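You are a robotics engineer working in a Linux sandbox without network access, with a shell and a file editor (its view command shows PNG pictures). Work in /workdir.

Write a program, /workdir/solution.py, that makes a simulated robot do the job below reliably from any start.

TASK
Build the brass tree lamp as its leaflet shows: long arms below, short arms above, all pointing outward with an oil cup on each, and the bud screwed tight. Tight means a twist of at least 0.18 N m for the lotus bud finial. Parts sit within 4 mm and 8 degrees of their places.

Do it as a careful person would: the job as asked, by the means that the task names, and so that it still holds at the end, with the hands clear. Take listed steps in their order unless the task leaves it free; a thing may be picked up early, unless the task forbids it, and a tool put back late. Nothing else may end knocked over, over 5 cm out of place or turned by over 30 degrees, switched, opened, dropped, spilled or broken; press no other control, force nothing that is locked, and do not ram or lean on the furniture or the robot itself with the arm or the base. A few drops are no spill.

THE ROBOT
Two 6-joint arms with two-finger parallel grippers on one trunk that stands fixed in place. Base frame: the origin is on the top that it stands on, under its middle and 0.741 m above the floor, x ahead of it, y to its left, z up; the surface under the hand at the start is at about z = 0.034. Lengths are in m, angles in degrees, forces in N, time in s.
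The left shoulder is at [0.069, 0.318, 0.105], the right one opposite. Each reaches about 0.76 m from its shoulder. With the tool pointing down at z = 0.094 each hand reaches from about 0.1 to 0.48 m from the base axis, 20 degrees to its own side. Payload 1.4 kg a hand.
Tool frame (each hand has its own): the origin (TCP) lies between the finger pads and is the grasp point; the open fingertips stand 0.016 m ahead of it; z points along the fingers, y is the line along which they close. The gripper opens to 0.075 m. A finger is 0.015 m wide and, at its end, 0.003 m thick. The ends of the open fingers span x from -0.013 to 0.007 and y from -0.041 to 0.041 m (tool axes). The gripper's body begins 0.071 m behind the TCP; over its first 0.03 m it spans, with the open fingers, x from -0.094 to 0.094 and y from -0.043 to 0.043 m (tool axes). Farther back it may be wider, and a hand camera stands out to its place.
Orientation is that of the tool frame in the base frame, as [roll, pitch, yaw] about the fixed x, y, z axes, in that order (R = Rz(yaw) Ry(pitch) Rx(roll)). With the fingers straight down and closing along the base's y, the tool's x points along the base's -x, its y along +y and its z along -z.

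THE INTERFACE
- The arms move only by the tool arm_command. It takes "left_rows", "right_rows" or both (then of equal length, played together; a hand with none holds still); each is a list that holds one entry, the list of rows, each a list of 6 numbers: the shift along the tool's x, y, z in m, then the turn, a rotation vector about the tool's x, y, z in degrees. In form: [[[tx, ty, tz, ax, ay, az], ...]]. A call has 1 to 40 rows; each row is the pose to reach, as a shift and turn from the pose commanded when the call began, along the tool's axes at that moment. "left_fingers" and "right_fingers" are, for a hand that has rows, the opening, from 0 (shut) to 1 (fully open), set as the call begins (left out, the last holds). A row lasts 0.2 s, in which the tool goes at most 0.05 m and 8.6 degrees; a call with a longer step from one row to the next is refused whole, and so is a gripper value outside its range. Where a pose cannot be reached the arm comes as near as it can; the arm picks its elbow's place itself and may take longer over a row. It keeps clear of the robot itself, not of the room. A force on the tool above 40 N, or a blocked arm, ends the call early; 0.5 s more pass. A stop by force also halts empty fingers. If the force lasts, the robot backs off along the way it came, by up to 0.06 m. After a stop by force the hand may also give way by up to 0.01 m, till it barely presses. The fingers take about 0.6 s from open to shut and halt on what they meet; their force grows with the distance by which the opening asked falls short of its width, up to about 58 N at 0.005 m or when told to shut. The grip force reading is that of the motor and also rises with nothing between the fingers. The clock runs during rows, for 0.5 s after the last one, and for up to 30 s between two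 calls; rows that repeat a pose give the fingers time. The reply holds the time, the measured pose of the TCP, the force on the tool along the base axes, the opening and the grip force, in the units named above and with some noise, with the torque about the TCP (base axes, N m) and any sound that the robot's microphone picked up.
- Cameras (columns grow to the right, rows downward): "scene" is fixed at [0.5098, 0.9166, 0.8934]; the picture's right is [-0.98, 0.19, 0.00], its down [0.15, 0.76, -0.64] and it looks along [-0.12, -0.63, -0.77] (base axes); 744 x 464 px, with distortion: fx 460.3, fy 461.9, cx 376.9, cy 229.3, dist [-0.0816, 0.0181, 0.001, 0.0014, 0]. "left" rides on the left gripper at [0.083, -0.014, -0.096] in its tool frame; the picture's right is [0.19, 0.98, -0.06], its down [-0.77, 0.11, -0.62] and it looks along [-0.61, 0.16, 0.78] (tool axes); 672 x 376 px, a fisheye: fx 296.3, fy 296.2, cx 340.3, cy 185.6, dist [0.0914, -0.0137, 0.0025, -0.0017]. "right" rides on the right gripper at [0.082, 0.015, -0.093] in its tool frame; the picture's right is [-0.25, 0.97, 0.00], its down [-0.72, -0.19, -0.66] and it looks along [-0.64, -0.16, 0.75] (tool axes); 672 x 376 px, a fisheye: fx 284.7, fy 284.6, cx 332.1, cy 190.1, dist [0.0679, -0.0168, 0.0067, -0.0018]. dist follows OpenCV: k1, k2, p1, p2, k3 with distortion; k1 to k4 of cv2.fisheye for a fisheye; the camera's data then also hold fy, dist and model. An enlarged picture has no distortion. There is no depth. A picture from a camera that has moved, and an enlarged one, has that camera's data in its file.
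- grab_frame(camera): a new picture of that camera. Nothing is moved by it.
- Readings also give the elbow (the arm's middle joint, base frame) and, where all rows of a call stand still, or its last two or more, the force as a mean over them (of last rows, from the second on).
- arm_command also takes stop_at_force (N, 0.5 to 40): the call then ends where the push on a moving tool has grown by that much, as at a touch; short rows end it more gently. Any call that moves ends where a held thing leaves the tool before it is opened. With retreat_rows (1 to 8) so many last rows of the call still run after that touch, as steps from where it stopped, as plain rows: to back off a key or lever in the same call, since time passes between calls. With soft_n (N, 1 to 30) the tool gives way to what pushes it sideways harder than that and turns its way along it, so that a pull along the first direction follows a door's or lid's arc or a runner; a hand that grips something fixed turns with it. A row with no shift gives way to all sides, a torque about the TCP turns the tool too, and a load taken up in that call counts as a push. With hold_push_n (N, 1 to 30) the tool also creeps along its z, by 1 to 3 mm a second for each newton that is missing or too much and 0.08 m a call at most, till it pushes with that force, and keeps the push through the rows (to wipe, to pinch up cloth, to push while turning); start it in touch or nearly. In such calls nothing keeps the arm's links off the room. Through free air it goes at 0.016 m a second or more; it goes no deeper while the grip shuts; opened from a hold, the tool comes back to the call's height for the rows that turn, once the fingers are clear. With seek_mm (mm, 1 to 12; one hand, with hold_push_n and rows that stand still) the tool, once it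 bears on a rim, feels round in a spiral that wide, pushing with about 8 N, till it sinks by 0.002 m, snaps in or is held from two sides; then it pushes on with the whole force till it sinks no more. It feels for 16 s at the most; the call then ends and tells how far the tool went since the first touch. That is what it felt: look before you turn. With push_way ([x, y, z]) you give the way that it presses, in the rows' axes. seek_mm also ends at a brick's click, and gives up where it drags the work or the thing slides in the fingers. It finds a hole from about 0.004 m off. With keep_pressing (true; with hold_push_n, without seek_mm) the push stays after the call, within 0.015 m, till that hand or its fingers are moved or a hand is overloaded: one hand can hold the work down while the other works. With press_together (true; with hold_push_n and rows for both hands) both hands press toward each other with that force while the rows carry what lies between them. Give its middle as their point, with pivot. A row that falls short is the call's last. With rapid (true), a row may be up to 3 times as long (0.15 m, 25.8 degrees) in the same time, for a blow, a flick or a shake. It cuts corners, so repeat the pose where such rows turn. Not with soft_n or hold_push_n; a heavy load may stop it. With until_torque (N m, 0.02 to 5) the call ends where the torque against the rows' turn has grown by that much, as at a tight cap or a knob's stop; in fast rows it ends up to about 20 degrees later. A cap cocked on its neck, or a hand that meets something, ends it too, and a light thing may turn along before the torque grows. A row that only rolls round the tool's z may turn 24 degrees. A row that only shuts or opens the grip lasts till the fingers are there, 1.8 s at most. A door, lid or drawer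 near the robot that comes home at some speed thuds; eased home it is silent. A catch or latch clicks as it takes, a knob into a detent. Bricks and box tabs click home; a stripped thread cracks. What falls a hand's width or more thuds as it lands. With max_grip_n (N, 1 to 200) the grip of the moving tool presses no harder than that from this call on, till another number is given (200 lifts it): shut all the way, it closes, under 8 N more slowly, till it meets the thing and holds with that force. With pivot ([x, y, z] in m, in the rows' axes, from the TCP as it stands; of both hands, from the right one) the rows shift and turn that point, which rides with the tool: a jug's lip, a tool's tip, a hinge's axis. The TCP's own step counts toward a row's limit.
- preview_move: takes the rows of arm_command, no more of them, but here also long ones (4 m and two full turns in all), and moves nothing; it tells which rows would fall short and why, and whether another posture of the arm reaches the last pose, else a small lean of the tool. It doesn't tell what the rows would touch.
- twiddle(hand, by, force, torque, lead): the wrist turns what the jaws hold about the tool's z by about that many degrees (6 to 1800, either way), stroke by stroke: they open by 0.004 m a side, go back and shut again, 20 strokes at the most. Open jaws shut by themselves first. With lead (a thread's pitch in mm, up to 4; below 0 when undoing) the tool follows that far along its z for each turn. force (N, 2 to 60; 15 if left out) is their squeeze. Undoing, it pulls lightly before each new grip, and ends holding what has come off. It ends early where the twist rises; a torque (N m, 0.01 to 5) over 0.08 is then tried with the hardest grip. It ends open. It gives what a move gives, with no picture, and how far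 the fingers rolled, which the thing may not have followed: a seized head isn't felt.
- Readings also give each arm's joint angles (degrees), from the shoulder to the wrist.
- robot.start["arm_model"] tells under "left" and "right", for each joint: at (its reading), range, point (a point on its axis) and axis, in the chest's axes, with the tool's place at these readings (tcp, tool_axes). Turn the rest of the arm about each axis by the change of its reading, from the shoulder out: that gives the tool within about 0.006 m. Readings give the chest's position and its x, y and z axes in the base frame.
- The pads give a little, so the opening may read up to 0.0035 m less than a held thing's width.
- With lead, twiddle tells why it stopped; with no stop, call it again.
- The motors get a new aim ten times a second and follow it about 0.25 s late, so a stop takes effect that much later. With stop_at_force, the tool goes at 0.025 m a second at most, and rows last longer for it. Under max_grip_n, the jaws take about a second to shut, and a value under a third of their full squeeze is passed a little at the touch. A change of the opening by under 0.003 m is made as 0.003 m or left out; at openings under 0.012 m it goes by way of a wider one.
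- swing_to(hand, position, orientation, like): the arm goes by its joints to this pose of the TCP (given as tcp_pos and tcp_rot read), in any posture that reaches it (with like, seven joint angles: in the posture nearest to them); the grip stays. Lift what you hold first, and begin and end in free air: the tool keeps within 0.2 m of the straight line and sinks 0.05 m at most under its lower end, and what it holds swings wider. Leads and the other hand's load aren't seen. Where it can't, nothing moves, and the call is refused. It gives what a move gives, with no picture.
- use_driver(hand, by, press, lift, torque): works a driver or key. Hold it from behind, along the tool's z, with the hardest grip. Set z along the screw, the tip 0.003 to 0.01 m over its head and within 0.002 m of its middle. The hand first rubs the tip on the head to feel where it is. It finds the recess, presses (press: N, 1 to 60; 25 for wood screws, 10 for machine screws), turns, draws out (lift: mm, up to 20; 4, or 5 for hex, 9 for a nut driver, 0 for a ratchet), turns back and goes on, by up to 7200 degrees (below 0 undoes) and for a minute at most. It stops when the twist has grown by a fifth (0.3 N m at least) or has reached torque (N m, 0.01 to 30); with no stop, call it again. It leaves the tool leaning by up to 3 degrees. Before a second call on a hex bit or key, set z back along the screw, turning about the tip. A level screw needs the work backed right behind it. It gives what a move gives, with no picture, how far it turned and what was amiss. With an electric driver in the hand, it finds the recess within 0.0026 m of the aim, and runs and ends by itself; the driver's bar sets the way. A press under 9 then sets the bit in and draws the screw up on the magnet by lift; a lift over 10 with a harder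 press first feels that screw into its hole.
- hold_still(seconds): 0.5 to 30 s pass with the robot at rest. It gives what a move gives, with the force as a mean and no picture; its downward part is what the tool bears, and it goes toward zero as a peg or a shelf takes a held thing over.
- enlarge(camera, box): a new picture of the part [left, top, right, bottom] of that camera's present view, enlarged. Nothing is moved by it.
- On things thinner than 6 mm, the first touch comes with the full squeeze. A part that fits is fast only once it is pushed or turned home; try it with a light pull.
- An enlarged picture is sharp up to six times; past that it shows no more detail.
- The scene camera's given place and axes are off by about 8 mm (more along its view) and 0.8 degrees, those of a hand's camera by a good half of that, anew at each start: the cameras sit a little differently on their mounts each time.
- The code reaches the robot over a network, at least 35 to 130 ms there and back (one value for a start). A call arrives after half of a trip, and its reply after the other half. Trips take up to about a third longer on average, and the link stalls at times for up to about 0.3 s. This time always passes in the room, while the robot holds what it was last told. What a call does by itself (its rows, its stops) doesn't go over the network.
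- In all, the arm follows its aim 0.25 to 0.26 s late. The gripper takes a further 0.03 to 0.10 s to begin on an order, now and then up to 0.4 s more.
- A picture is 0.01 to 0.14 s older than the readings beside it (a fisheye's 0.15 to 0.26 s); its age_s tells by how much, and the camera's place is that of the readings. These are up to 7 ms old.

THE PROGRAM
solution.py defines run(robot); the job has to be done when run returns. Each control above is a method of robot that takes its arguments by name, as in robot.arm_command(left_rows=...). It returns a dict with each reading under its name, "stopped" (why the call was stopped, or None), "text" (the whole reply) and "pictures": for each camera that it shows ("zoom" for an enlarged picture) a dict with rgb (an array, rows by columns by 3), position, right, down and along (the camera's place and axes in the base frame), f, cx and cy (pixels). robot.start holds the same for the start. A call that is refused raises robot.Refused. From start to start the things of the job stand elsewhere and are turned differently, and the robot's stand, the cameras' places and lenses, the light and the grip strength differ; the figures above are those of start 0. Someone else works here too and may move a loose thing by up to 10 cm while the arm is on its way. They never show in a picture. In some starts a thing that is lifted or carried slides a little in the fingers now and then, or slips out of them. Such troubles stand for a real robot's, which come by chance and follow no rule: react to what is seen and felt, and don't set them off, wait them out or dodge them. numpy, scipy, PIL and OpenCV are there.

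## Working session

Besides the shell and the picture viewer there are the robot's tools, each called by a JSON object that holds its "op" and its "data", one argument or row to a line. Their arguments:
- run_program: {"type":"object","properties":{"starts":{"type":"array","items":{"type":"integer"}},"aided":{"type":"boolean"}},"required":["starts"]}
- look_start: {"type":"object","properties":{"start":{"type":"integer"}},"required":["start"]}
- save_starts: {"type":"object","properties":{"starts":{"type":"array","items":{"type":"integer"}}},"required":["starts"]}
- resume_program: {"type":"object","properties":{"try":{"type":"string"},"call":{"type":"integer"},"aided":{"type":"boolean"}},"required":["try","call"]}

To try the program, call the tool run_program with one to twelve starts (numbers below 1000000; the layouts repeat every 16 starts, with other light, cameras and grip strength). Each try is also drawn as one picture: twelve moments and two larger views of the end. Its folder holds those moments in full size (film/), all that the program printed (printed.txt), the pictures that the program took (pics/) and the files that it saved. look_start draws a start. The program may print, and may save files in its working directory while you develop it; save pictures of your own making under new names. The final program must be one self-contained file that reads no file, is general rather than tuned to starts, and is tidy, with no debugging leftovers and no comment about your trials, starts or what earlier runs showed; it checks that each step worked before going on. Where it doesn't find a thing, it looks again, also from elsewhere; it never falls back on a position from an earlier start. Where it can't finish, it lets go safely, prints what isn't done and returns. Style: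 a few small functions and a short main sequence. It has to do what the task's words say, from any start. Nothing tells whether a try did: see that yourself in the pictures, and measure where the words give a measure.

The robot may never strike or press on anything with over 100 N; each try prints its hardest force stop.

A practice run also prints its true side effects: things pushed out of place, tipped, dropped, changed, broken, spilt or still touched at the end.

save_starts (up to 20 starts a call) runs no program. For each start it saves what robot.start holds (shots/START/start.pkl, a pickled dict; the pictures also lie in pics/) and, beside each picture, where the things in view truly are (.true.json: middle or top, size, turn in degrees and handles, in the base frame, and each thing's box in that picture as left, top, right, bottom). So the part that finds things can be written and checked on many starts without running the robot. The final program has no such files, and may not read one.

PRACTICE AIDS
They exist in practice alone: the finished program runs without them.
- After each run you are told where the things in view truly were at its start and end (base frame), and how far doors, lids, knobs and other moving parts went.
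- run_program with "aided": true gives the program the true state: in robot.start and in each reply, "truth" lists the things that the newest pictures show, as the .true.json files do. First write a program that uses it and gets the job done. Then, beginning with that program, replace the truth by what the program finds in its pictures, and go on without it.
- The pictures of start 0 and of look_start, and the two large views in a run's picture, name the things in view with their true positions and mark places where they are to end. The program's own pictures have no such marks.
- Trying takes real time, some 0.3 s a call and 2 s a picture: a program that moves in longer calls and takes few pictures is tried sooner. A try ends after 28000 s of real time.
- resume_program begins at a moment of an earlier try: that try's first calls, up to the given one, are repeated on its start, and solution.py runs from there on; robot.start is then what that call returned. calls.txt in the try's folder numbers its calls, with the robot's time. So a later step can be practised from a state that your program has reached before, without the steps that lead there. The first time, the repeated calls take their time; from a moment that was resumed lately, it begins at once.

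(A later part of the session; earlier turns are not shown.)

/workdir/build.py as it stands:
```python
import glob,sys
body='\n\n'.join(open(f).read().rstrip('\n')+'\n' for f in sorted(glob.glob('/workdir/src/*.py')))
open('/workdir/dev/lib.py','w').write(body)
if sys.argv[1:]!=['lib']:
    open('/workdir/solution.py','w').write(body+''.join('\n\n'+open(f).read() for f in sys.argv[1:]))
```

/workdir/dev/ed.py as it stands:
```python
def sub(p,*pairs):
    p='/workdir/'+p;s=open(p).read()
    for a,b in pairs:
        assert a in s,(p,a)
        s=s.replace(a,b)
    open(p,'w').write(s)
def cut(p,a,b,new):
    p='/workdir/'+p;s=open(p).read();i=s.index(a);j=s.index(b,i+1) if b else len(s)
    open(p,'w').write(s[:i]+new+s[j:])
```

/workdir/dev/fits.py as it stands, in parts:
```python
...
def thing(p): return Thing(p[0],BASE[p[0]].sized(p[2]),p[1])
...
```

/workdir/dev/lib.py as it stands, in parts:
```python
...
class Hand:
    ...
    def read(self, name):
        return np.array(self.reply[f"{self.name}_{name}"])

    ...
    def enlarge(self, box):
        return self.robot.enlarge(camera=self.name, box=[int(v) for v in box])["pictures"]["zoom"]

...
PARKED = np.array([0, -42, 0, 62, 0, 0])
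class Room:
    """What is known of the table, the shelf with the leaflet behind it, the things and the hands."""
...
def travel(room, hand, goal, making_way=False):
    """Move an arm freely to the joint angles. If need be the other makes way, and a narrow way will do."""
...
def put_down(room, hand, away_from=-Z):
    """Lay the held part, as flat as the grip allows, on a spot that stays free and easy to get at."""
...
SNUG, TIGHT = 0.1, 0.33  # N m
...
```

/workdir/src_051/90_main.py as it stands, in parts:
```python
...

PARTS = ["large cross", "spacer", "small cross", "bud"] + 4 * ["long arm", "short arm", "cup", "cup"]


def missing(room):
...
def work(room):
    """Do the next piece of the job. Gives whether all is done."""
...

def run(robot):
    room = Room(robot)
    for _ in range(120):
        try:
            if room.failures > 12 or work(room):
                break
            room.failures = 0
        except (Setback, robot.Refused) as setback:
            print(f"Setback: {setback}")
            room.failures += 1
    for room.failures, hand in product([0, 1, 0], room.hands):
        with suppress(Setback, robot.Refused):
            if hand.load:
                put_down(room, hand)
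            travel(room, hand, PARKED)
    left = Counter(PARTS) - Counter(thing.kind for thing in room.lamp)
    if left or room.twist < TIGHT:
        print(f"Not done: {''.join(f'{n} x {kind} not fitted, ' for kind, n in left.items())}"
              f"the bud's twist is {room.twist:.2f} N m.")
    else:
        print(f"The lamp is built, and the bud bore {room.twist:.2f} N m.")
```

```bash
cd /workdir; find runs -name 'fit*.pkl' -delete; du -sh runs; head -20 src/10_geometry.py; cat src/30_view.py src/40_calibrate.py
```

```text
1.6G	runs
"""Builds the brass tree lamp. Lengths are in metres and angles in degrees, unless noted."""
from collections import Counter, namedtuple
from contextlib import suppress
from copy import copy
from functools import cache, cached_property
from itertools import combinations, product
from operator import itemgetter

import cv2
import numpy as np
from numpy.linalg import inv, norm
from scipy import ndimage, sparse
from scipy.interpolate import CubicSpline
from scipy.linalg import block_diag
from scipy.sparse.csgraph import dijkstra
from scipy.spatial import ConvexHull, cKDTree
from scipy.spatial.distance import cdist
from scipy.spatial.transform import Rotation

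X, Y, Z = np.eye(3)
# ---------------------------------------------------------------- pictures

OTHER, TABLE, WARM, BRASS = range(4)


def camera_pose(picture):
    T = shift(picture["position"])
    axes = np.c_[picture["right"], picture["down"], picture["along"]]
    T[:3, :3] = Rotation.from_matrix(axes).as_matrix()
    return T


class View:
    """A picture without distortion, with the true pose of its camera."""

    def __init__(self, hand, picture):
        self.hand, self.rgb = hand, picture["rgb"]
        self.f, self.centre = picture["f"], np.array([picture["cx"], picture["cy"]])
        self.pose = camera_pose(picture)
        if hand:
            self.reading, self.opening = self.pose @ inv(hand.bracket), hand.opening
            self.pose = hand.true_pose(self.reading) @ hand.mount
            self.other_arm = hand.mate.body(hand.mate.q, hand.mate.opening)

    @property
    def eye(self):
        return self.pose[:3, 3]

    @property
    def tool(self):
        return self.pose @ inv(self.hand.mount)

    def project(self, points):
        p = (points - self.eye) @ self.pose[:3, :3]
        return p[..., :2] / np.maximum(p[..., 2:], MM) * self.f + self.centre

    def plan_view(self, image, origin, step, size):
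        """The image laid on a level grid: [i, j] shows the point origin + step * (i, j, 0)."""
        K = np.array([[self.f, 0, self.centre[0]], [0, self.f, self.centre[1]], [0, 0, 1]])
        H = K @ inv(self.pose)[:3] @ np.c_[[0, step, 0, 0], [step, 0, 0, 0], [*origin, 1]]
        flags = cv2.WARP_INVERSE_MAP | cv2.INTER_LINEAR
        flat = cv2.warpPerspective(image, H, (int(size[1]), int(size[0])), flags=flags)
        flat[np.add.outer(H[2, 1] * np.arange(size[0]), H[2, 0] * np.arange(size[1])) < -H[2, 2]] = 0
        return flat

    @cached_property
    def fingers(self):
        """The pixels that the camera's own gripper covers."""
        mask = np.zeros(self.rgb.shape[:2], np.uint8)
        spheres = moved(self.tool, self.hand.gripper(self.opening)[:2 * len(FINGER)])
        rim = unit(grid(*[[-1, 0, 1]] * 3).reshape(-1, 3))
        for finger in np.split(spheres, 2):
            for a in np.arange(0, len(finger), 8):
                some = finger[a:a + 20]
                pixels = self.project(some[:, None, :3] + (some[:, None, 3:] + MM) * rim)
                cv2.fillConvexPoly(mask, cv2.convexHull(pixels.reshape(-1, 2).astype(np.int32)), 1)
        return mask > 0

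    def tint(self):
        """Redness + i * yellowness of each pixel, as logarithms of colour ratios."""
        log = np.log(cv2.GaussianBlur(self.rgb.astype(np.float32), (0, 0), 1) + 6)
        return log @ np.array([1, 1j - 1, -1j], np.complex64)

    @cached_property
    def colours(self):
        """Each pixel's class: OTHER, TABLE, WARM (wood, or brass in shade or glare) or BRASS."""
        tint = self.tint() - self.hand.grey
        turned = tint / self.hand.table_hue
        warm = (turned.imag > 0.13) & (tint.real > -0.02)
        table = (np.abs(turned.imag) < 0.1) & (turned.real > 0.07)
        return np.select([warm & (tint.imag > 0.52), warm, table], [BRASS, WARM, TABLE]).astype(np.uint8)

    def mask_wood(self, corners):
        """Count as table whatever is no yellower than the wooden block that it is seen against."""
        mask = np.zeros(self.colours.shape, np.uint8)
        cv2.fillConvexPoly(mask, cv2.convexHull(self.project(corners).clip(-9999, 9999).astype(np.int32)), 1)
        mask = (cv2.dilate(mask, np.ones((5, 5))) > 0) & (self.colours >= WARM)
        if mask.sum() > 3000:
            yellow = self.tint().imag[mask]
            self.colours[mask] = np.where(yellow > np.median(yellow) + 0.07, BRASS, TABLE)
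            vars(self).pop("distance_maps", None)

    def pixel(self, image, pixels):
        """The image's values at the pixels; beyond its border, those of the border."""
        x, y = np.moveaxis(np.clip(pixels + 0.5, 0, np.array(self.rgb.shape[1::-1]) - 1).astype(int), -1, 0)
        return image[y, x]

    @cached_property
    def filled(self):
        return cv2.erode(np.uint8(self.rgb.any(2)), np.ones((9, 9)), borderValue=0) > 0

    def shows(self, points, things=()):
        """Whether each point is in the picture, with neither the robot nor these things before it."""
        spheres = moved(self.tool, self.hand.gripper(self.opening)[:2 * len(FINGER) + len(PALM)])
        shown = ~behind(np.vstack([spheres, self.other_arm]), points, self.eye)
        shown &= self.pixel(self.filled, self.project(points))
        for thing in things:
            shown[shown] = ~thing.hides(points[shown], self.eye)
        return shown

    @cached_property
    def edges(self):
        """The picture's edge points, to a fraction of a pixel, and twice their normals' angles."""
        image = 60 * np.log(cv2.GaussianBlur(self.rgb.astype(np.float32), (0, 0), 1.1) + 20)
        image -= 0.65 * image.mean(2, keepdims=True)
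        square = ((cv2.Scharr(image, -1, 1, 0) + 1j * cv2.Scharr(image, -1, 0, 1))**2).sum(2)
        strength = np.sqrt(np.abs(square))
        y, x = np.nonzero(strength > 3.2 * np.median(strength[::5, ::5]) + 5)
        top, way = strength[y, x], np.sqrt(square[y, x]) / strength[y, x]
        before, after = (ndimage.map_coordinates(strength, [y + k * way.imag, x + k * way.real], order=1)
                         for k in (-1, 1))
        peak = (top > before) & (top >= after)
        spots = (x + 1j * y + way * (before - after) / (before + after - 2 * top - 1e-6) / 2)[peak]
        return np.c_[spots.real, spots.imag], np.angle(square[y, x][peak])

    @cached_property
    def edge_tree(self):
        spots, angles = self.edges
        return cKDTree(np.c_[spots, 6 * np.cos(angles), 6 * np.sin(angles)])

    def nearest_edges(self, pixels, normals):
        """How far along each normal a like edge lies, and whether there is one."""
        spots, angles = self.edges
        own = 2 * np.arctan2(normals[:, 1], normals[:, 0])
        i = self.edge_tree.query(np.c_[pixels, 6 * np.cos(own), 6 * np.sin(own)])[1]
        miss = ((spots[i] - pixels) * normals).sum(1)
        return miss, (norm(spots[i] - pixels, axis=1) < np.abs(miss) + 2) & (np.cos(angles[i] - own) > 0.7)

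    @cached_property
    def distance_maps(self):
        spots, angles = self.edges
        x, y = np.clip(spots + 0.5, 0, np.array(self.rgb.shape[1::-1]) - 1).astype(int).T
        maps = np.ones((8, *self.rgb.shape[:2]), np.uint8)
        for k, image in enumerate(maps):
            alike = np.cos(angles - k * np.pi / 4) > 0.75
            image[y[alike], x[alike]] = 0
            image[:] = np.minimum(2 * cv2.distanceTransform(image, cv2.DIST_L2, 3), 255)
        inside, outside = (cv2.distanceTransform(m.astype(np.uint8), cv2.DIST_L2, 3)
                           for m in (self.colours >= WARM, self.colours < WARM))
        return maps, np.clip(outside - inside, -100, 100).astype(np.int8)

    def distances(self, pixels, normals):
        """Pixels to the nearest edge with about that normal, and to the brass (below 0 on it)."""
        maps, brass = self.distance_maps
        k = np.round(np.arctan2(normals[:, 1], normals[:, 0]) * 8 / np.pi).astype(int) % 8
        x, y = np.moveaxis(np.clip(pixels + 0.5, 0, np.array(self.rgb.shape[1::-1]) - 1).astype(int), -1, 0)
        return maps[k, y, x] / 2, brass[y, x]


def learn_colours(hand, views):
    """How this camera shows grey, from its fingers, and the table, the commonest reddish hue."""
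    inner = cv2.erode((views[0].fingers & views[0].filled).astype(np.uint8), np.ones((35, 35))) > 0
    greys, tints = zip(*[(tint[inner], tint[::9, ::9]) for tint in map(View.tint, views)])
    hand.grey = np.median(np.real(greys)) + 1j * np.median(np.imag(greys))
    tints = np.array(tints) - hand.grey
    counts, hues = np.histogram(np.angle(tints[(np.abs(tints) > 0.12) & (tints.imag < 0.25)]), 40, (-0.9, 0.75))
    hand.table_hue = np.exp(1j * hues[ndimage.gaussian_filter1d(counts, 1.5).argmax()] + 0.02j)
# ---------------------------------------------------------------- calibration on the table's grain

def grain(view, height):
    """The table's grain in plan view, 1 mm a pixel: image, its corner and clean patch centres."""
    reach = int(1.5 * view.eye[2] / MM)
    corner = (view.eye[:2] / MM - reach).astype(int) // 30 * 30
    light = cv2.GaussianBlur(np.log(view.rgb.mean(2, dtype=np.float32) + 8), (0, 0), 0.7)
    mask = cv2.erode(cv2.medianBlur(np.uint8((view.colours == TABLE) & ~view.fingers), 5), np.ones((7, 7)))
    flat = view.plan_view(np.dstack([light * mask, mask]), [*corner * MM, height], MM, [2 * reach] * 2)
    fine, coarse = (cv2.GaussianBlur(flat, (0, 0), s) + 1e-6 for s in (0.8, 4))
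    image = np.clip(fine[..., 0] / fine[..., 1] - coarse[..., 0] / coarse[..., 1], -0.06, 0.06)
    clean = np.argwhere(cv2.blur(flat[..., 1], (41, 41))[::30, ::30] > 0.8) * 30
    clean = clean[norm(clean - reach, axis=1) < reach - 75] + corner
    return image * (flat[..., 1] > 0.99), corner, set(map(tuple, clean))


def patch_offset(a, b, spot, search):
    """How far the patch of grain a at the spot lies shifted in grain b, in mm, or None."""
    def cut(image, corner, half):
        i, j = spot - corner
        return image[i - half:i + half + 1, j - half:j + half + 1]

    match = cv2.matchTemplate(cut(*b[:2], 20 + search), cut(*a[:2], 20), cv2.TM_CCORR_NORMED)
    i, j = np.unravel_index(match.argmax(), match.shape)
    if match[i, j] < 0.45 or not 0 < min(i, j) <= max(i, j) < 2 * search:
        return None
    before, after = match[[i - 1, i], [j, j - 1]], match[[i + 1, i], [j, j + 1]]
    return np.array([i, j]) - search + (before - after) / (before + after - 2 * match[i, j]) / 2


def tie_points(views, height, search, count):
    """Pairs of views, and the rays in which each of the two sees the same spot of the table."""
    grains = [grain(view, height) for view in views]
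    pairs, rays = [], []
    for i, j in combinations(range(len(views)), 2):
        for spot in RNG.permutation(sorted(grains[i][2] & grains[j][2]))[:count]:
            offset = patch_offset(grains[i], grains[j], spot, search)
            if offset is not None:
                pairs.append((i, j))
                rays.append([([*p * MM, height] - views[k].eye) @ views[k].pose[:3, :3]
                             for k, p in ((i, spot), (j, spot + offset))])
    if len(pairs) < 10 * len(views):
        raise Setback("the hand cameras show too little of the table")
    return np.array(pairs), np.array(rays)


def tie_equations(poses, height, pairs, rays, size, slack):
    """Weighted misses of the tie points, and their slopes by camera poses and table height."""
    R, eye = poses[pairs, :3, :3], poses[pairs, :3, 3]
    ray = (R @ rays[..., None])[..., 0]
    slant = ray / ray[..., 2:]
    lever = slant * (height - eye[..., 2:])
    miss = -np.diff(eye + lever, axis=1)[:, 0, :2]
    usual = max(2 * np.median(norm(miss, axis=1)), 0.2 * MM, slack)
    weight = 0.5 / usual / np.sqrt(1 + (norm(miss, axis=1, keepdims=True) / usual)**4)
    flatten = (np.eye(3) - slant[..., None] * Z)[..., :2, :]
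    swing = np.radians(np.cross(lever[..., None, :], np.eye(3)))
    slopes = np.concatenate([flatten @ R, flatten @ swing @ R], -1)
    slopes = np.concatenate([slopes[:, 0], -slopes[:, 1], (slant[:, 0] - slant[:, 1])[:, :2, None]], -1)
    columns = np.c_[(6 * pairs[..., None] + np.arange(6)).reshape(-1, 12), np.full(len(pairs), size - 1)]
    J = sparse.csr_matrix(((slopes * weight[..., None]).ravel(), columns.repeat(2, 0).ravel(),
                           13 * np.arange(miss.size + 1)), shape=(miss.size, size))
    return J, (miss * weight).ravel()


def arm_equations(hand, views, column, size):
    """The same for the hand's cameras against its readings, and for its errors, which leave the
    fingertips some millimetres off in the middle of its reach."""
    mine = [i for i, view in enumerate(views) if view.hand is hand]
    readings = np.array([views[i].reading for i in mine])
    poses = np.array([views[i].pose for i in mine])
    weight = np.tile([1 / (0.5 * MM)] * 3 + [1 / 0.1] * 3, len(mine))
    usual = hand.stand @ shift(grid([0.2, 0.4], [-0.15, 0.15], [0.1]).reshape(-1, 3)) @ turn(Y, 180)

    def miss(errors):
        hand.set_errors(errors)
        off = unscrew(inv(hand.true_pose(readings) @ hand.mount) @ poses).ravel()
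        tips = (hand.true_pose(usual) - usual)[:, :3, 3].ravel()
        return np.r_[off * weight, tips / (4 * MM), (errors - ERROR_MEAN) / ERROR_SPREAD]

    errors, steps = hand.errors, ERROR_SPREAD / 100
    nudged = np.array([miss(errors + step) for step in np.diag(steps)])
    r = miss(errors)
    J = np.zeros((len(r), size))
    J[:, column:column + len(errors)] = (nudged - r).T / steps
    J[np.arange(len(weight)), (6 * np.array(mine)[:, None] + np.arange(6)).ravel()] = weight
    return sparse.csr_matrix(J), r


def calibrate(hands, views):
    """Find the errors of both arms and the poses of the views. Gives the table's height."""
    height, count = 0.0, len(ERROR_MEAN)
    columns = 6 * len(views) + count * np.arange(len(hands))
    size = columns[-1] + count + 1
    for search, patches in ((50, 8), (12, 10), (4, 25)):
        pairs, rays = tie_points(views, height, search, patches)
        for slack in 0.5 * search * MM * 0.6**np.arange(12):
            parts = [tie_equations(np.array([v.pose for v in views]), height, pairs, rays, size, slack)]
            parts += [arm_equations(hand, views, column, size) for hand, column in zip(hands, columns)]
            step = -np.linalg.solve(sum(J.T @ J for J, _ in parts).toarray(),
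                                    sum(J.T @ r for J, r in parts))
            height += step[-1]
            for i, view in enumerate(views):
                view.pose = view.pose @ screw(step[6 * i:6 * i + 6])
            for hand, column in zip(hands, columns):
                hand.set_errors(hand.errors + step[column:column + count])
    return height
```

```bash
cd /workdir; cat src/55_fit.py src/58_find.py src/70_survey.py
```

```text
# ---------------------------------------------------------------- fitting shapes to pictures

class Thing:
    """A thing in the room. Once fitted, a part has a seat: its carrier, and its pose on that."""

    def __init__(self, kind, shape, pose, seat=None):
        self.kind, self.shape, self.pose, self.seat = kind, shape, pose, seat
        self.quality, self.lost, self.handy = 0.0, False, False

    @property
    def skin(self):
        return apply(self.pose, self.shape.skin)

    @property
    def cloud(self):
        return apply(self.pose, self.shape.cloud)

    @property
    def centre(self):
        return apply(self.pose, self.shape.bounds[None, :3])[0]

    def hides(self, points, eye):
        local = apply(inv(self.pose), np.vstack([eye, points]))
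        near = behind(self.shape.bounds[None], local[1:], local[0])
        if near.any():
            near[near] = self.shape.hides(local[1:][near], local[0])
        return near

    def outline(self, view, others):
        """What the view should show of the thing's edges: points, directions, silhouette flags."""
        eye = apply(inv(self.pose), view.eye[None])[0]
        step = max(0.6 * MM, 3 * norm(eye) / view.f, self.shape.bounds[3] / 60)
        points, ways, rim = self.shape.outline(eye, step)
        keep = view.shows(apply(self.pose, points), dict.fromkeys([self, *others]))
        return points[keep], ways[keep], rim[keep]


def behind(spheres, points, eye):
    """Whether any of the spheres meets the line from each point to the eye."""
    rays, centres = points - eye, spheres[:, :3] - eye
    length = norm(rays, axis=1)
    along = centres @ rays.T / length
    stop = np.clip(along, 0, length)
    return ((centres**2).sum(1)[:, None] - 2 * stop * along + stop**2 < spheres[:, 3:]**2).any(0)


def on_screen(view, pose, points, ways):
    """Pixels of edge points, and the unit normals of the edges there."""
    pixels = view.project(apply(pose, points))
    along = view.project(apply(pose, points + 0.1 * MM * ways)) - pixels
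    return pixels, unit(along[:, ::-1] * [1, -1])


def search(thing, views, spread, others, sizes):
    """Try poses and sizes round the thing's own, ever closer round the best, against the edges
    and the brass."""
    start, shape, best = thing.pose, thing.shape, np.zeros((1, len(spread) + 1))
    reach = max(norm(apply(screw(spread), shape.balls[:, :3]) - shape.balls[:, :3], axis=2).max(),
                sizes * np.abs(shape.balls).max())
    for share in (1, 0.5, 0.25, 0.12, 0.06):
        tries = np.vstack([best, RNG.choice(best, 700) + share * RNG.normal(size=(700, len(spread) + 1))])
        poses, score, count = start @ screw(tries[:, 1:] @ spread), 0, 1
        poses[:, :3, :3] *= (1 + sizes * tries[:, :1, None]) * shape.size / thing.shape.size
        for view in views:
            outline = thing.outline(view, others)
            points, ways, rim = (a[::len(a) // 90 + 1] for a in outline)
            normals = on_screen(view, thing.pose, points, ways)[1]
            slack = max(2, (0.6 * share * reach + 0.3 * MM) * view.f / norm(view.eye - start[:3, 3]))
            edge, brass = view.distances(view.project(apply(poses, points)), normals)
            score += ((1 - edge / slack).clip(0)**2 + rim * (1 - np.abs(brass) / slack).clip(0)
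                      - (brass / slack).clip(0, 1)).sum(1)
            count += len(points)
        best = tries[np.argsort(0.004 * (tries**2).sum(1) - score / count)[:12]]
        thing.pose, thing.shape = start @ screw(best[0, 1:] @ spread), shape.sized(1 + sizes * best[0, 0])


def reconcile(thing, views, others):
    """Shift the thing, and the cameras after the first, till each view shows it where it is."""
    seen = []
    for view in views:
        start = thing.pose
        search(thing, [view], 2 * MM * np.eye(3, 6), others, 0)
        seen.append(thing.pose)
        thing.pose = start
    thing.pose = seen[0]
    for view, pose in zip(views, seen):
        view.pose = seen[0] @ inv(pose) @ view.pose


def edge_equations(thing, view, points, ways, slack):
    """Weighted misses of outline points from the edges, their slopes by the thing's pose, by the
    camera's pose and by the thing's size, and which of the points are met."""
    relative = inv(view.pose) @ thing.pose
    pixels, normals = on_screen(view, thing.pose, points, ways)
    miss, found = view.nearest_edges(pixels, normals)
    p = apply(relative, points)
    push = np.c_[normals, -(normals * p[:, :2]).sum(1) / p[:, 2]] * view.f / p[:, 2:]
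    own = push @ relative[:3, :3]
    slopes = np.c_[own, np.radians(np.cross(points, own)), -push, -np.radians(np.cross(p, push)), (points * own).sum(1)]
    blur = np.hypot(0.6, 0.12 * MM * view.f / p[:, 2])
    slack = blur + slack * view.f / p[:, 2]
    weight = found / (1 + (miss / slack)**2) / np.maximum(2.5 * blur, slack / 2)
    return slopes * weight[:, None], miss * weight, found & (np.abs(miss) < 2 * blur)


def fit(spreads, views, others=(), sizes=0, at_odds=False):
    """Move things till their outlines lie on the edges in the views. `spreads` gives each thing
    the moves, as rows of screws, by which it may well be off. The cameras after the first may be
    off a little, too, or even be `at_odds`, and the things' size by the share `sizes`."""
    things, others = list(spreads), [*others, *spreads]
    starts = [item.pose for item in things + views]
    for thing in things[::-1]:
        search(thing, views, spreads[thing], others, sizes)
        if at_odds and thing is things[-1]:
            reconcile(thing, views, others)
    camera = np.diag([2 * MM] * 3 + [0.3] * 3)
    basis = block_diag(*spreads.values(), 0 * camera, *[camera] * len(views[1:]), [[sizes]])
    moves = unscrew(inv(starts) @ [item.pose for item in things + views])
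    state, growth = np.linalg.lstsq(basis.T, np.append(moves, 0))[0], 1
    for round_, slack in enumerate(4 * MM * np.linspace(1, 0.15, 16)**3):
        if round_ % 4 == 0:
            outlines = [[thing.outline(view, others) for view in views] for thing in things]
        A, b = np.eye(len(state)), -state
        for i, thing in enumerate(things):
            met = []
            for j, (view, (points, ways, _)) in enumerate(zip(views, outlines[i]), len(things)):
                slopes, miss, good = edge_equations(thing, view, points * growth, ways, slack)
                J = slopes @ basis[:, np.r_[6 * i:6 * i + 6, 6 * j:6 * j + 6, -1]].T
                A, b, met = A + J.T @ J, b + J.T @ miss, [*met, *good]
            thing.quality = np.sum(met) / (len(met) + 10)
        state = state + np.linalg.solve(A, b)
        growth = 1 + state @ basis[:, -1]
        for item, pose in zip(things + views, starts @ screw((state @ basis)[:-1].reshape(-1, 6))):
            item.pose = pose
    for view, start in zip(views, starts[len(things):]):
        view.pose = start
    for thing in things:
        thing.shape = thing.shape.sized(growth)
# ---------------------------------------------------------------- finding things on the table

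# How each kind may rest on the table: its tilts about its own x and then about the level y.
RESTS = {"foot": [(0, 0)], "large block": [(0, 0), (90, 0)], "small block": [(0, 0), (90, 0)],
         "large cross": [(0, 0), (90, 45), (90, 0)], "small cross": [(0, 0), (90, 45), (90, 0)],
         "long arm": [(88, -4), (-88, -4), (0, 0)], "short arm": [(88, -6), (-88, -6), (0, 0)],
         "cup": [(0, 0), (72, 0), (180, 0)], "spacer": [(0, 0), (81, 0)], "bud": [(82, 0), (0, 0)]}
VOXEL, WOODY = np.array([2, 2, 4]) * MM, 0.55


def rests(kind, shape, lean=0):
    """Poses in which a thing lies on the table, or leans by that much on something else."""
    for (x, y), (dx, dy) in product(RESTS[kind], {(lean, 0), (-lean, 0), (0, lean), (0, -lean)}):
        rest = turn(Y, y + dy) @ turn(X, x + dx)
        yield shift(-apply(rest, shape.skin)[:, 2].min() * Z) @ rest


class Volume:
    """A grid over the table that holds how brassy each place looks, averaged over the views."""

    def __init__(self, room, views, cells):
        self.corner = np.r_[cells.min(0)[:2] - 0.02, room.height + VOXEL[2] / 2]
        size = np.ceil((np.ptp(cells, axis=0)[:2] + 0.04) / VOXEL[:2]).astype(int)
        sums = np.zeros((24, *size, 2), np.float32)
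        for view, block in product(views, room.blocks):
            view.mask_wood(apply(block.pose, block.shape.edges[:, 0]))
        for view in views:
            rays = (grid(*map(np.arange, view.rgb.shape[:2]))[..., ::-1] - view.centre) / view.f
            steep = -(rays @ view.pose[2, :2] + view.pose[2, 2]) / np.sqrt(1 + (rays**2).sum(2))
            weight = ((steep - 0.25).clip(0)**2 * (view.filled & ~view.fingers)
                      * np.where(view.colours == OTHER, 0.3, 1))
            image = np.float32(np.dstack([weight * np.array([0, 0, WOODY, 1])[view.colours], weight]))
            for k, layer in enumerate(sums):
                layer += view.plan_view(image, self.corner + k * VOXEL * Z, VOXEL[0], size)
        self.value = np.moveaxis(sums[..., 0] / (sums[..., 1] + 0.02), 0, 2).copy()

    def steps(self, offsets):
        """How far apart in the flattened grid places are that differ by the offsets."""
        return np.rint(offsets / VOXEL).astype(int) @ self.value.strides // self.value.itemsize

    def at(self, points):
        return self.value.take(self.steps(points - self.corner), mode="clip")

    def matches(self, shape, rest, spots):
        """Poses of a shape, resting so with a middle point on each spot and turned as fits best
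        there, and by how much the inside of each is brassier than its surroundings."""
        inside = apply(rest, shape.cloud)
        inside = inside[inside[:, 2] < 0.09]
        count, off, probe = (80, 7 * MM, 1) if shape.bounds[3] < 0.08 else (250, 18 * MM, 3 * MM)
        around = RNG.choice(inside, 4000) + unit(RNG.normal(size=(4000, 3)) * [1, 1, 0]) * off
        around = around[cKDTree(inside).query(around)[0] > 0.65 * off][:2 * count]
        around = around[~shape.hides(apply(inv(rest), around), inv(rest)[:3, 2])][:count]
        middle = inside[norm(inside - inside.mean(0), axis=1).argmin()]
        spots = spots[self.at(spots + min(middle[2], probe) * Z) > 0.3]
        turns = turn(Z, np.arange(0, 360, 9)) @ shift(-middle * [1, 1, 0])
        pattern = apply(turns, np.vstack([RNG.choice(inside, len(around)), around])) - VOXEL * Z / 2
        origins = self.steps(spots + VOXEL * Z / 2 - self.corner)
        signs = np.repeat(np.float32([1, -1]), len(around)) / len(around)
        scores = np.array([signs @ self.value.take(p[:, None] + origins, mode="clip") for p in self.steps(pattern)])
        return shift(spots) @ turns[scores.argmax(0)] @ rest, scores.max(0)


def leeway(frame, *sizes):
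    """Moves by which a thing may be off, of these sizes along and about a frame's axes."""
    return unscrew(frame @ screw(np.diag(sizes) / 100) @ inv(frame)) * 100


def level(thing, slide, spin, lift, tilt):
    centre = shift(thing.shape.bounds[:3])
    centre[:3, :3] = thing.pose[:3, :3].T
    return leeway(centre, slide, slide, lift, tilt, tilt, spin)


def best_views(thing, views, others):
    """The views that show the thing best, from different sides."""
    points = thing.skin[::len(thing.skin) // 30]
    rays = np.array([view.eye for view in views]) - points.mean(0)
    worth = [np.mean(v.shows(points, others) & (v.pixel(v.colours, v.project(points)) != OTHER)) for v in views]
    worth, chosen = np.power(worth, 4) / norm(rays, axis=1)**2, []
    while len(chosen) < 4 and worth.max() > 0.2:
        chosen.append(views[worth.argmax()])
        worth *= norm(unit(rays) - unit(rays[worth.argmax()]), axis=1).clip(0, 0.6) / 0.6
    return chosen


def overlaps(thing, others):
    points = thing.skin[::len(thing.skin) // 80]
    near = [other.skin[::4] for other in others if norm((other.pose - thing.pose)[:3, 3]) < 0.25]
    return bool(near) and np.mean(cdist(points, np.vstack(near)).min(1) < 4 * MM) > 0.2


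def guesses(room, volume, kinds, lean):
    """Where the brass in the volume suggests things of the kinds."""
    places = volume.corner * [1, 1, 0] + grid(*map(np.arange, volume.value.shape[:2]), [0])[:, :, 0] * VOXEL
    volume.value[places @ room.ahead > room.edge - 2 * MM] = 0
    for known in room.things:
        if "block" not in known.kind or set(kinds) - set(PARTS):
            low = known.cloud[known.cloud[:, 2] < room.height + 0.035] * [1, 1, 0]
            volume.value[cKDTree(low).query(places, distance_upper_bound=3 * MM)[0] < 1] = 0
    spots = places[volume.value.max(2) > 0.3] + room.height * Z
    for kind in dict.fromkeys(kinds):
        shape, ranked, count = room.shapes[kind], [], kinds.count(kind) + (2 if kind in PARTS else 7)
        for rest in rests(kind, shape, lean):
            poses, scores = volume.matches(shape, rest, thin(spots, np.ptp(shape.skin) / 35))
            centres = apply(poses, shape.bounds[None, :3])[:, 0]
            for _ in range(count):
                if len(scores) and scores.max() > 0.1:
                    ranked.append((scores.max(), Thing(kind, shape, poses[scores.argmax()])))
                    scores[norm(centres - centres[scores.argmax()], axis=1) < 0.6 * shape.bounds[3]] = 0
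        yield from (thing for _, thing in sorted(ranked, key=lambda r: -r[0])[:count + 1])


def fit_guess(thing, views, others, lean):
    """The foot gives the size of all things. The volume shows neither how its post is turned nor,
    for sure, which end of an arm is which."""
    slide, spin, sizes = {"foot": (5, 0.1, 0.04), "block": (8, 5, 0), "cross": (3, 20, 0)}.get(
        thing.kind.split()[-1], (3, 5, 0))
    tilt = 2 + lean / 4 if thing.kind in PARTS else 0.2
    fit({thing: level(thing, slide * MM, spin, (1 + lean / 8) * MM, tilt)}, views, others, sizes)
    angles = range(0, 90, 15) if thing.kind == "foot" else [180] * ("arm" in thing.kind and int(thing.quality < 0.6))
    turned = [Thing(thing.kind, thing.shape, shift(thing.centre) @ turn(Z, angle) @ shift(-thing.centre) @ thing.pose)
              for angle in angles]
    for other in turned:
        fit({other: level(other, MM if sizes else 5 * MM, 5, MM, tilt)}, views, others, sizes / 8)
    return max([thing, *turned], key=lambda other: other.quality)


def find(room, views, volume, kinds):
    """Add to the room those things of the kinds that the views show, the clearest first."""
    kinds = list(kinds)
    for least, lean in ((0.6, 0), (0.6, 14), (0.55, 30), (0.5, 0), (0.45, 20), (0.36, 0)):
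        tried = [fit_guess(thing, chosen, room.things, lean) for thing in guesses(room, volume, kinds, lean)
                 if not overlaps(thing, room.things) and (chosen := best_views(thing, views, room.things))]
        for thing in sorted(tried, key=lambda thing: -thing.quality):
            if thing.kind in kinds and thing.quality > least and not overlaps(thing, room.things):
                room.things.append(thing)
                kinds.remove(thing.kind)
# ---------------------------------------------------------------- the first look round

def find_shelf(room):
    """The shelf's front is the longest line where the table meets something yellow."""
    height, width = room.robot.start["pictures"]["scene"]["rgb"].shape[:2]
    view = View(None, room.robot.enlarge(camera="scene", box=[0, 0, width, height])["pictures"]["zoom"])
    image = cv2.GaussianBlur(view.rgb.astype(np.float32), (0, 0), 1)
    points = grid(np.arange(0.2, 0.8, 0.005), np.arange(-0.9, 0.9, 0.01), [0])[:, :, 0]
    lines = []
    for angle in range(-70, 71):
        pixels = view.project(apply(turn(Z, angle), points)).astype(np.float32)
        red, green, blue = cv2.split(cv2.blur(cv2.remap(image, pixels, None, cv2.INTER_LINEAR), (1, 5)))
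        step = np.clip((red - blue)[6:] - (red - blue)[:-6], 0, 40) * (red > 1.1 * green)[:-6]
        lines.append((step.sum(1).max(), angle, points[step.sum(1).argmax(), 0, 0]))
    _, angle, room.edge = max(lines)
    room.ahead = turn(Z, angle)[:3, 0]


def refine_shelf(room, views):
    """Place the shelf's front where the hand cameras see the table end."""
    along = np.cross(Z, room.ahead)
    marks = grid(np.arange(-0.07, 0.07, MM), np.arange(-0.8, 0.8, 0.01))
    points = marks @ [room.ahead, along] + room.edge * room.ahead + room.height * Z
    table = sum(v.pixel(np.int8((v.colours == TABLE) & v.filled), v.project(points)) for v in views)
    steps = table[:-4] - table[4:]
    lines = []
    for slope in np.arange(-0.05, 0.05, 0.001):
        sums, bins = np.histogram(marks[2:-2] @ [1, -slope], 100, (-0.05, 0.05), weights=1.0 * steps)
        lines.append((sums.max(), bins[sums.argmax()], slope))
    _, offset, slope = max(lines)
    room.ahead, room.edge = unit(room.ahead - slope * along), (room.edge + offset) / np.hypot(1, slope)


def table_cells(room):
    cells = grid(np.arange(-0.1, 0.95, 0.04), np.arange(-0.8, 0.8, 0.04), [room.height]).reshape(-1, 3)
    past = cells @ room.ahead - room.edge
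    reach = cdist(cells, [hand.stand[:3, 3] for hand in room.hands]).min(1)
    return cells[(past < 0.02) & (past > -0.6) & (reach < 0.82)]


def outlooks(room, hand, cells, seen, count):
    """Unlike postures to look at the table from, chosen for the cells that were seen least."""
    q = RNG.uniform([-100, -55, -65, 0, -70, -112], [100, 65, 60, 84, 70, 112], (60000, 6))
    cameras = hand.tool(q) @ hand.mount
    q = q[(cameras[:, 2, 2] < -0.3) & (np.abs(cameras[:, 2, 3] - 0.34) < 0.07)][:2500]
    q = q[Space(room, hand, room.cruise).gap(q) > 0.02]
    cameras = hand.tool(q) @ hand.mount
    x, y, z = np.moveaxis(apply(inv(cameras), cells), -1, 0)
    distance = np.sqrt(x * x + y * y + z * z)
    cover = (cameras[:, 2, 3:] / distance - 0.5).clip(0, 0.3) / 0.3
    cover *= (y > -0.7 * z) & (y < 0.1 * z) & (np.abs(x) < 1.3 * z)
    goals = []
    for _ in range(count):
        best = (cover @ 0.5**seen * cdist(q, [hand.q, *goals]).min(1).clip(0, 60)).argmax()
        goals.append(q[best])
        seen += cover[best]
    return goals


def scan(room, hands, cells, count):
    """So many pictures of the cells from each of the hands."""
    seen, views = np.zeros(len(cells)), []
    for hand in hands:
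        goals = outlooks(room, hand, cells, seen, count)
        while goals:
            with suppress(Setback):
                travel(room, hand, goals.pop(np.abs(goals - hand.q).sum(1).argmin()))
                views.append(hand.look_round())
        travel(room, hand, PARKED)
    if len(views) < 0.6 * count * len(hands):
        raise Setback("the arms find no way to look at the table")
    return views


def survey(room):
    for hand in room.hands:
        hand.anchor()
        hand.sweep(hand.q + [0, -12, -10, 0, 0, 0])
        hand.sweep([hand.q[0], *PARKED[1:]])
    views = scan(room, room.hands, table_cells(room), 13)
    for hand in room.hands:
        learn_colours(hand, [view for view in views if view.hand is hand])
    return views
```

```bash
cd /workdir/dev; export OMP_NUM_THREADS=1; python3 - <<'E'
from ed import *
s=open('/workdir/src/90_main.py').read()
s=s[:s.index('def run(robot):')]+'''def stand_clear(room):
    """Lay down whatever is still held, and park both arms. They take turns, as one may block the other."""
    room.failures = 0
    for hand in 3 * room.hands:
        with suppress(Setback, room.robot.Refused):
            if hand.load:
                put_down(room, hand)
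            travel(room, hand, PARKED)


def report(room):
    left = Counter(PARTS) - Counter(thing.kind for thing in room.lamp)
    if left or room.twist < TIGHT:
        print(f"Not done: {''.join(f'{n} x {kind} not fitted, ' for kind, n in left.items())}"
              f"the bud's twist is {room.twist:.2f} N m.")
    else:
        print(f"The lamp is built, and the bud bore {room.twist:.2f} N m.")


def run(robot):
    room = Room(robot)
    for _ in range(MOST_ROUNDS):
        try:
            if room.failures > MOST_FAILURES or work(room):
                break
            room.failures = 0
        except (Setback, robot.Refused, ValueError) as setback:
            print(f"Setback: {setback}")
            room.failures += 1
    stand_clear(room)
    report(room)
'''
s=s.replace('''"cup", "cup"]
''','''"cup", "cup"]
MOST_ROUNDS, MOST_FAILURES = 120, 12
''',1)
open('/workdir/src/90_main.py','w').write(s)
E
cat > main_l.py <<'E'
def run(robot):
    h,w=robot.start["pictures"]["scene"]["rgb"].shape[:2]
    rgb=robot.start["pictures"]["scene"]["rgb"].astype(np.float32)
    g=rgb.mean(2);grey=(np.ptp(rgb,axis=2)<.25*g)&(g>70)
    busy=cv2.blur(np.float32(np.abs(cv2.Laplacian(g,-1))>25),(61,61))*cv2.blur(np.float32(grey),(61,61))
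    y,x=np.unravel_index(busy.argmax(),busy.shape);x=int(np.clip(x,100,w-100));y=int(np.clip(y,100,h-100))
    cv2.imwrite('leaf.png',robot.enlarge(camera='scene',box=[x-100,y-100,x+100,y+100])['pictures']['zoom']['rgb'][...,::-1])
E
cd ..; python3 build.py dev/main_l.py
```

```text
(no output)
```

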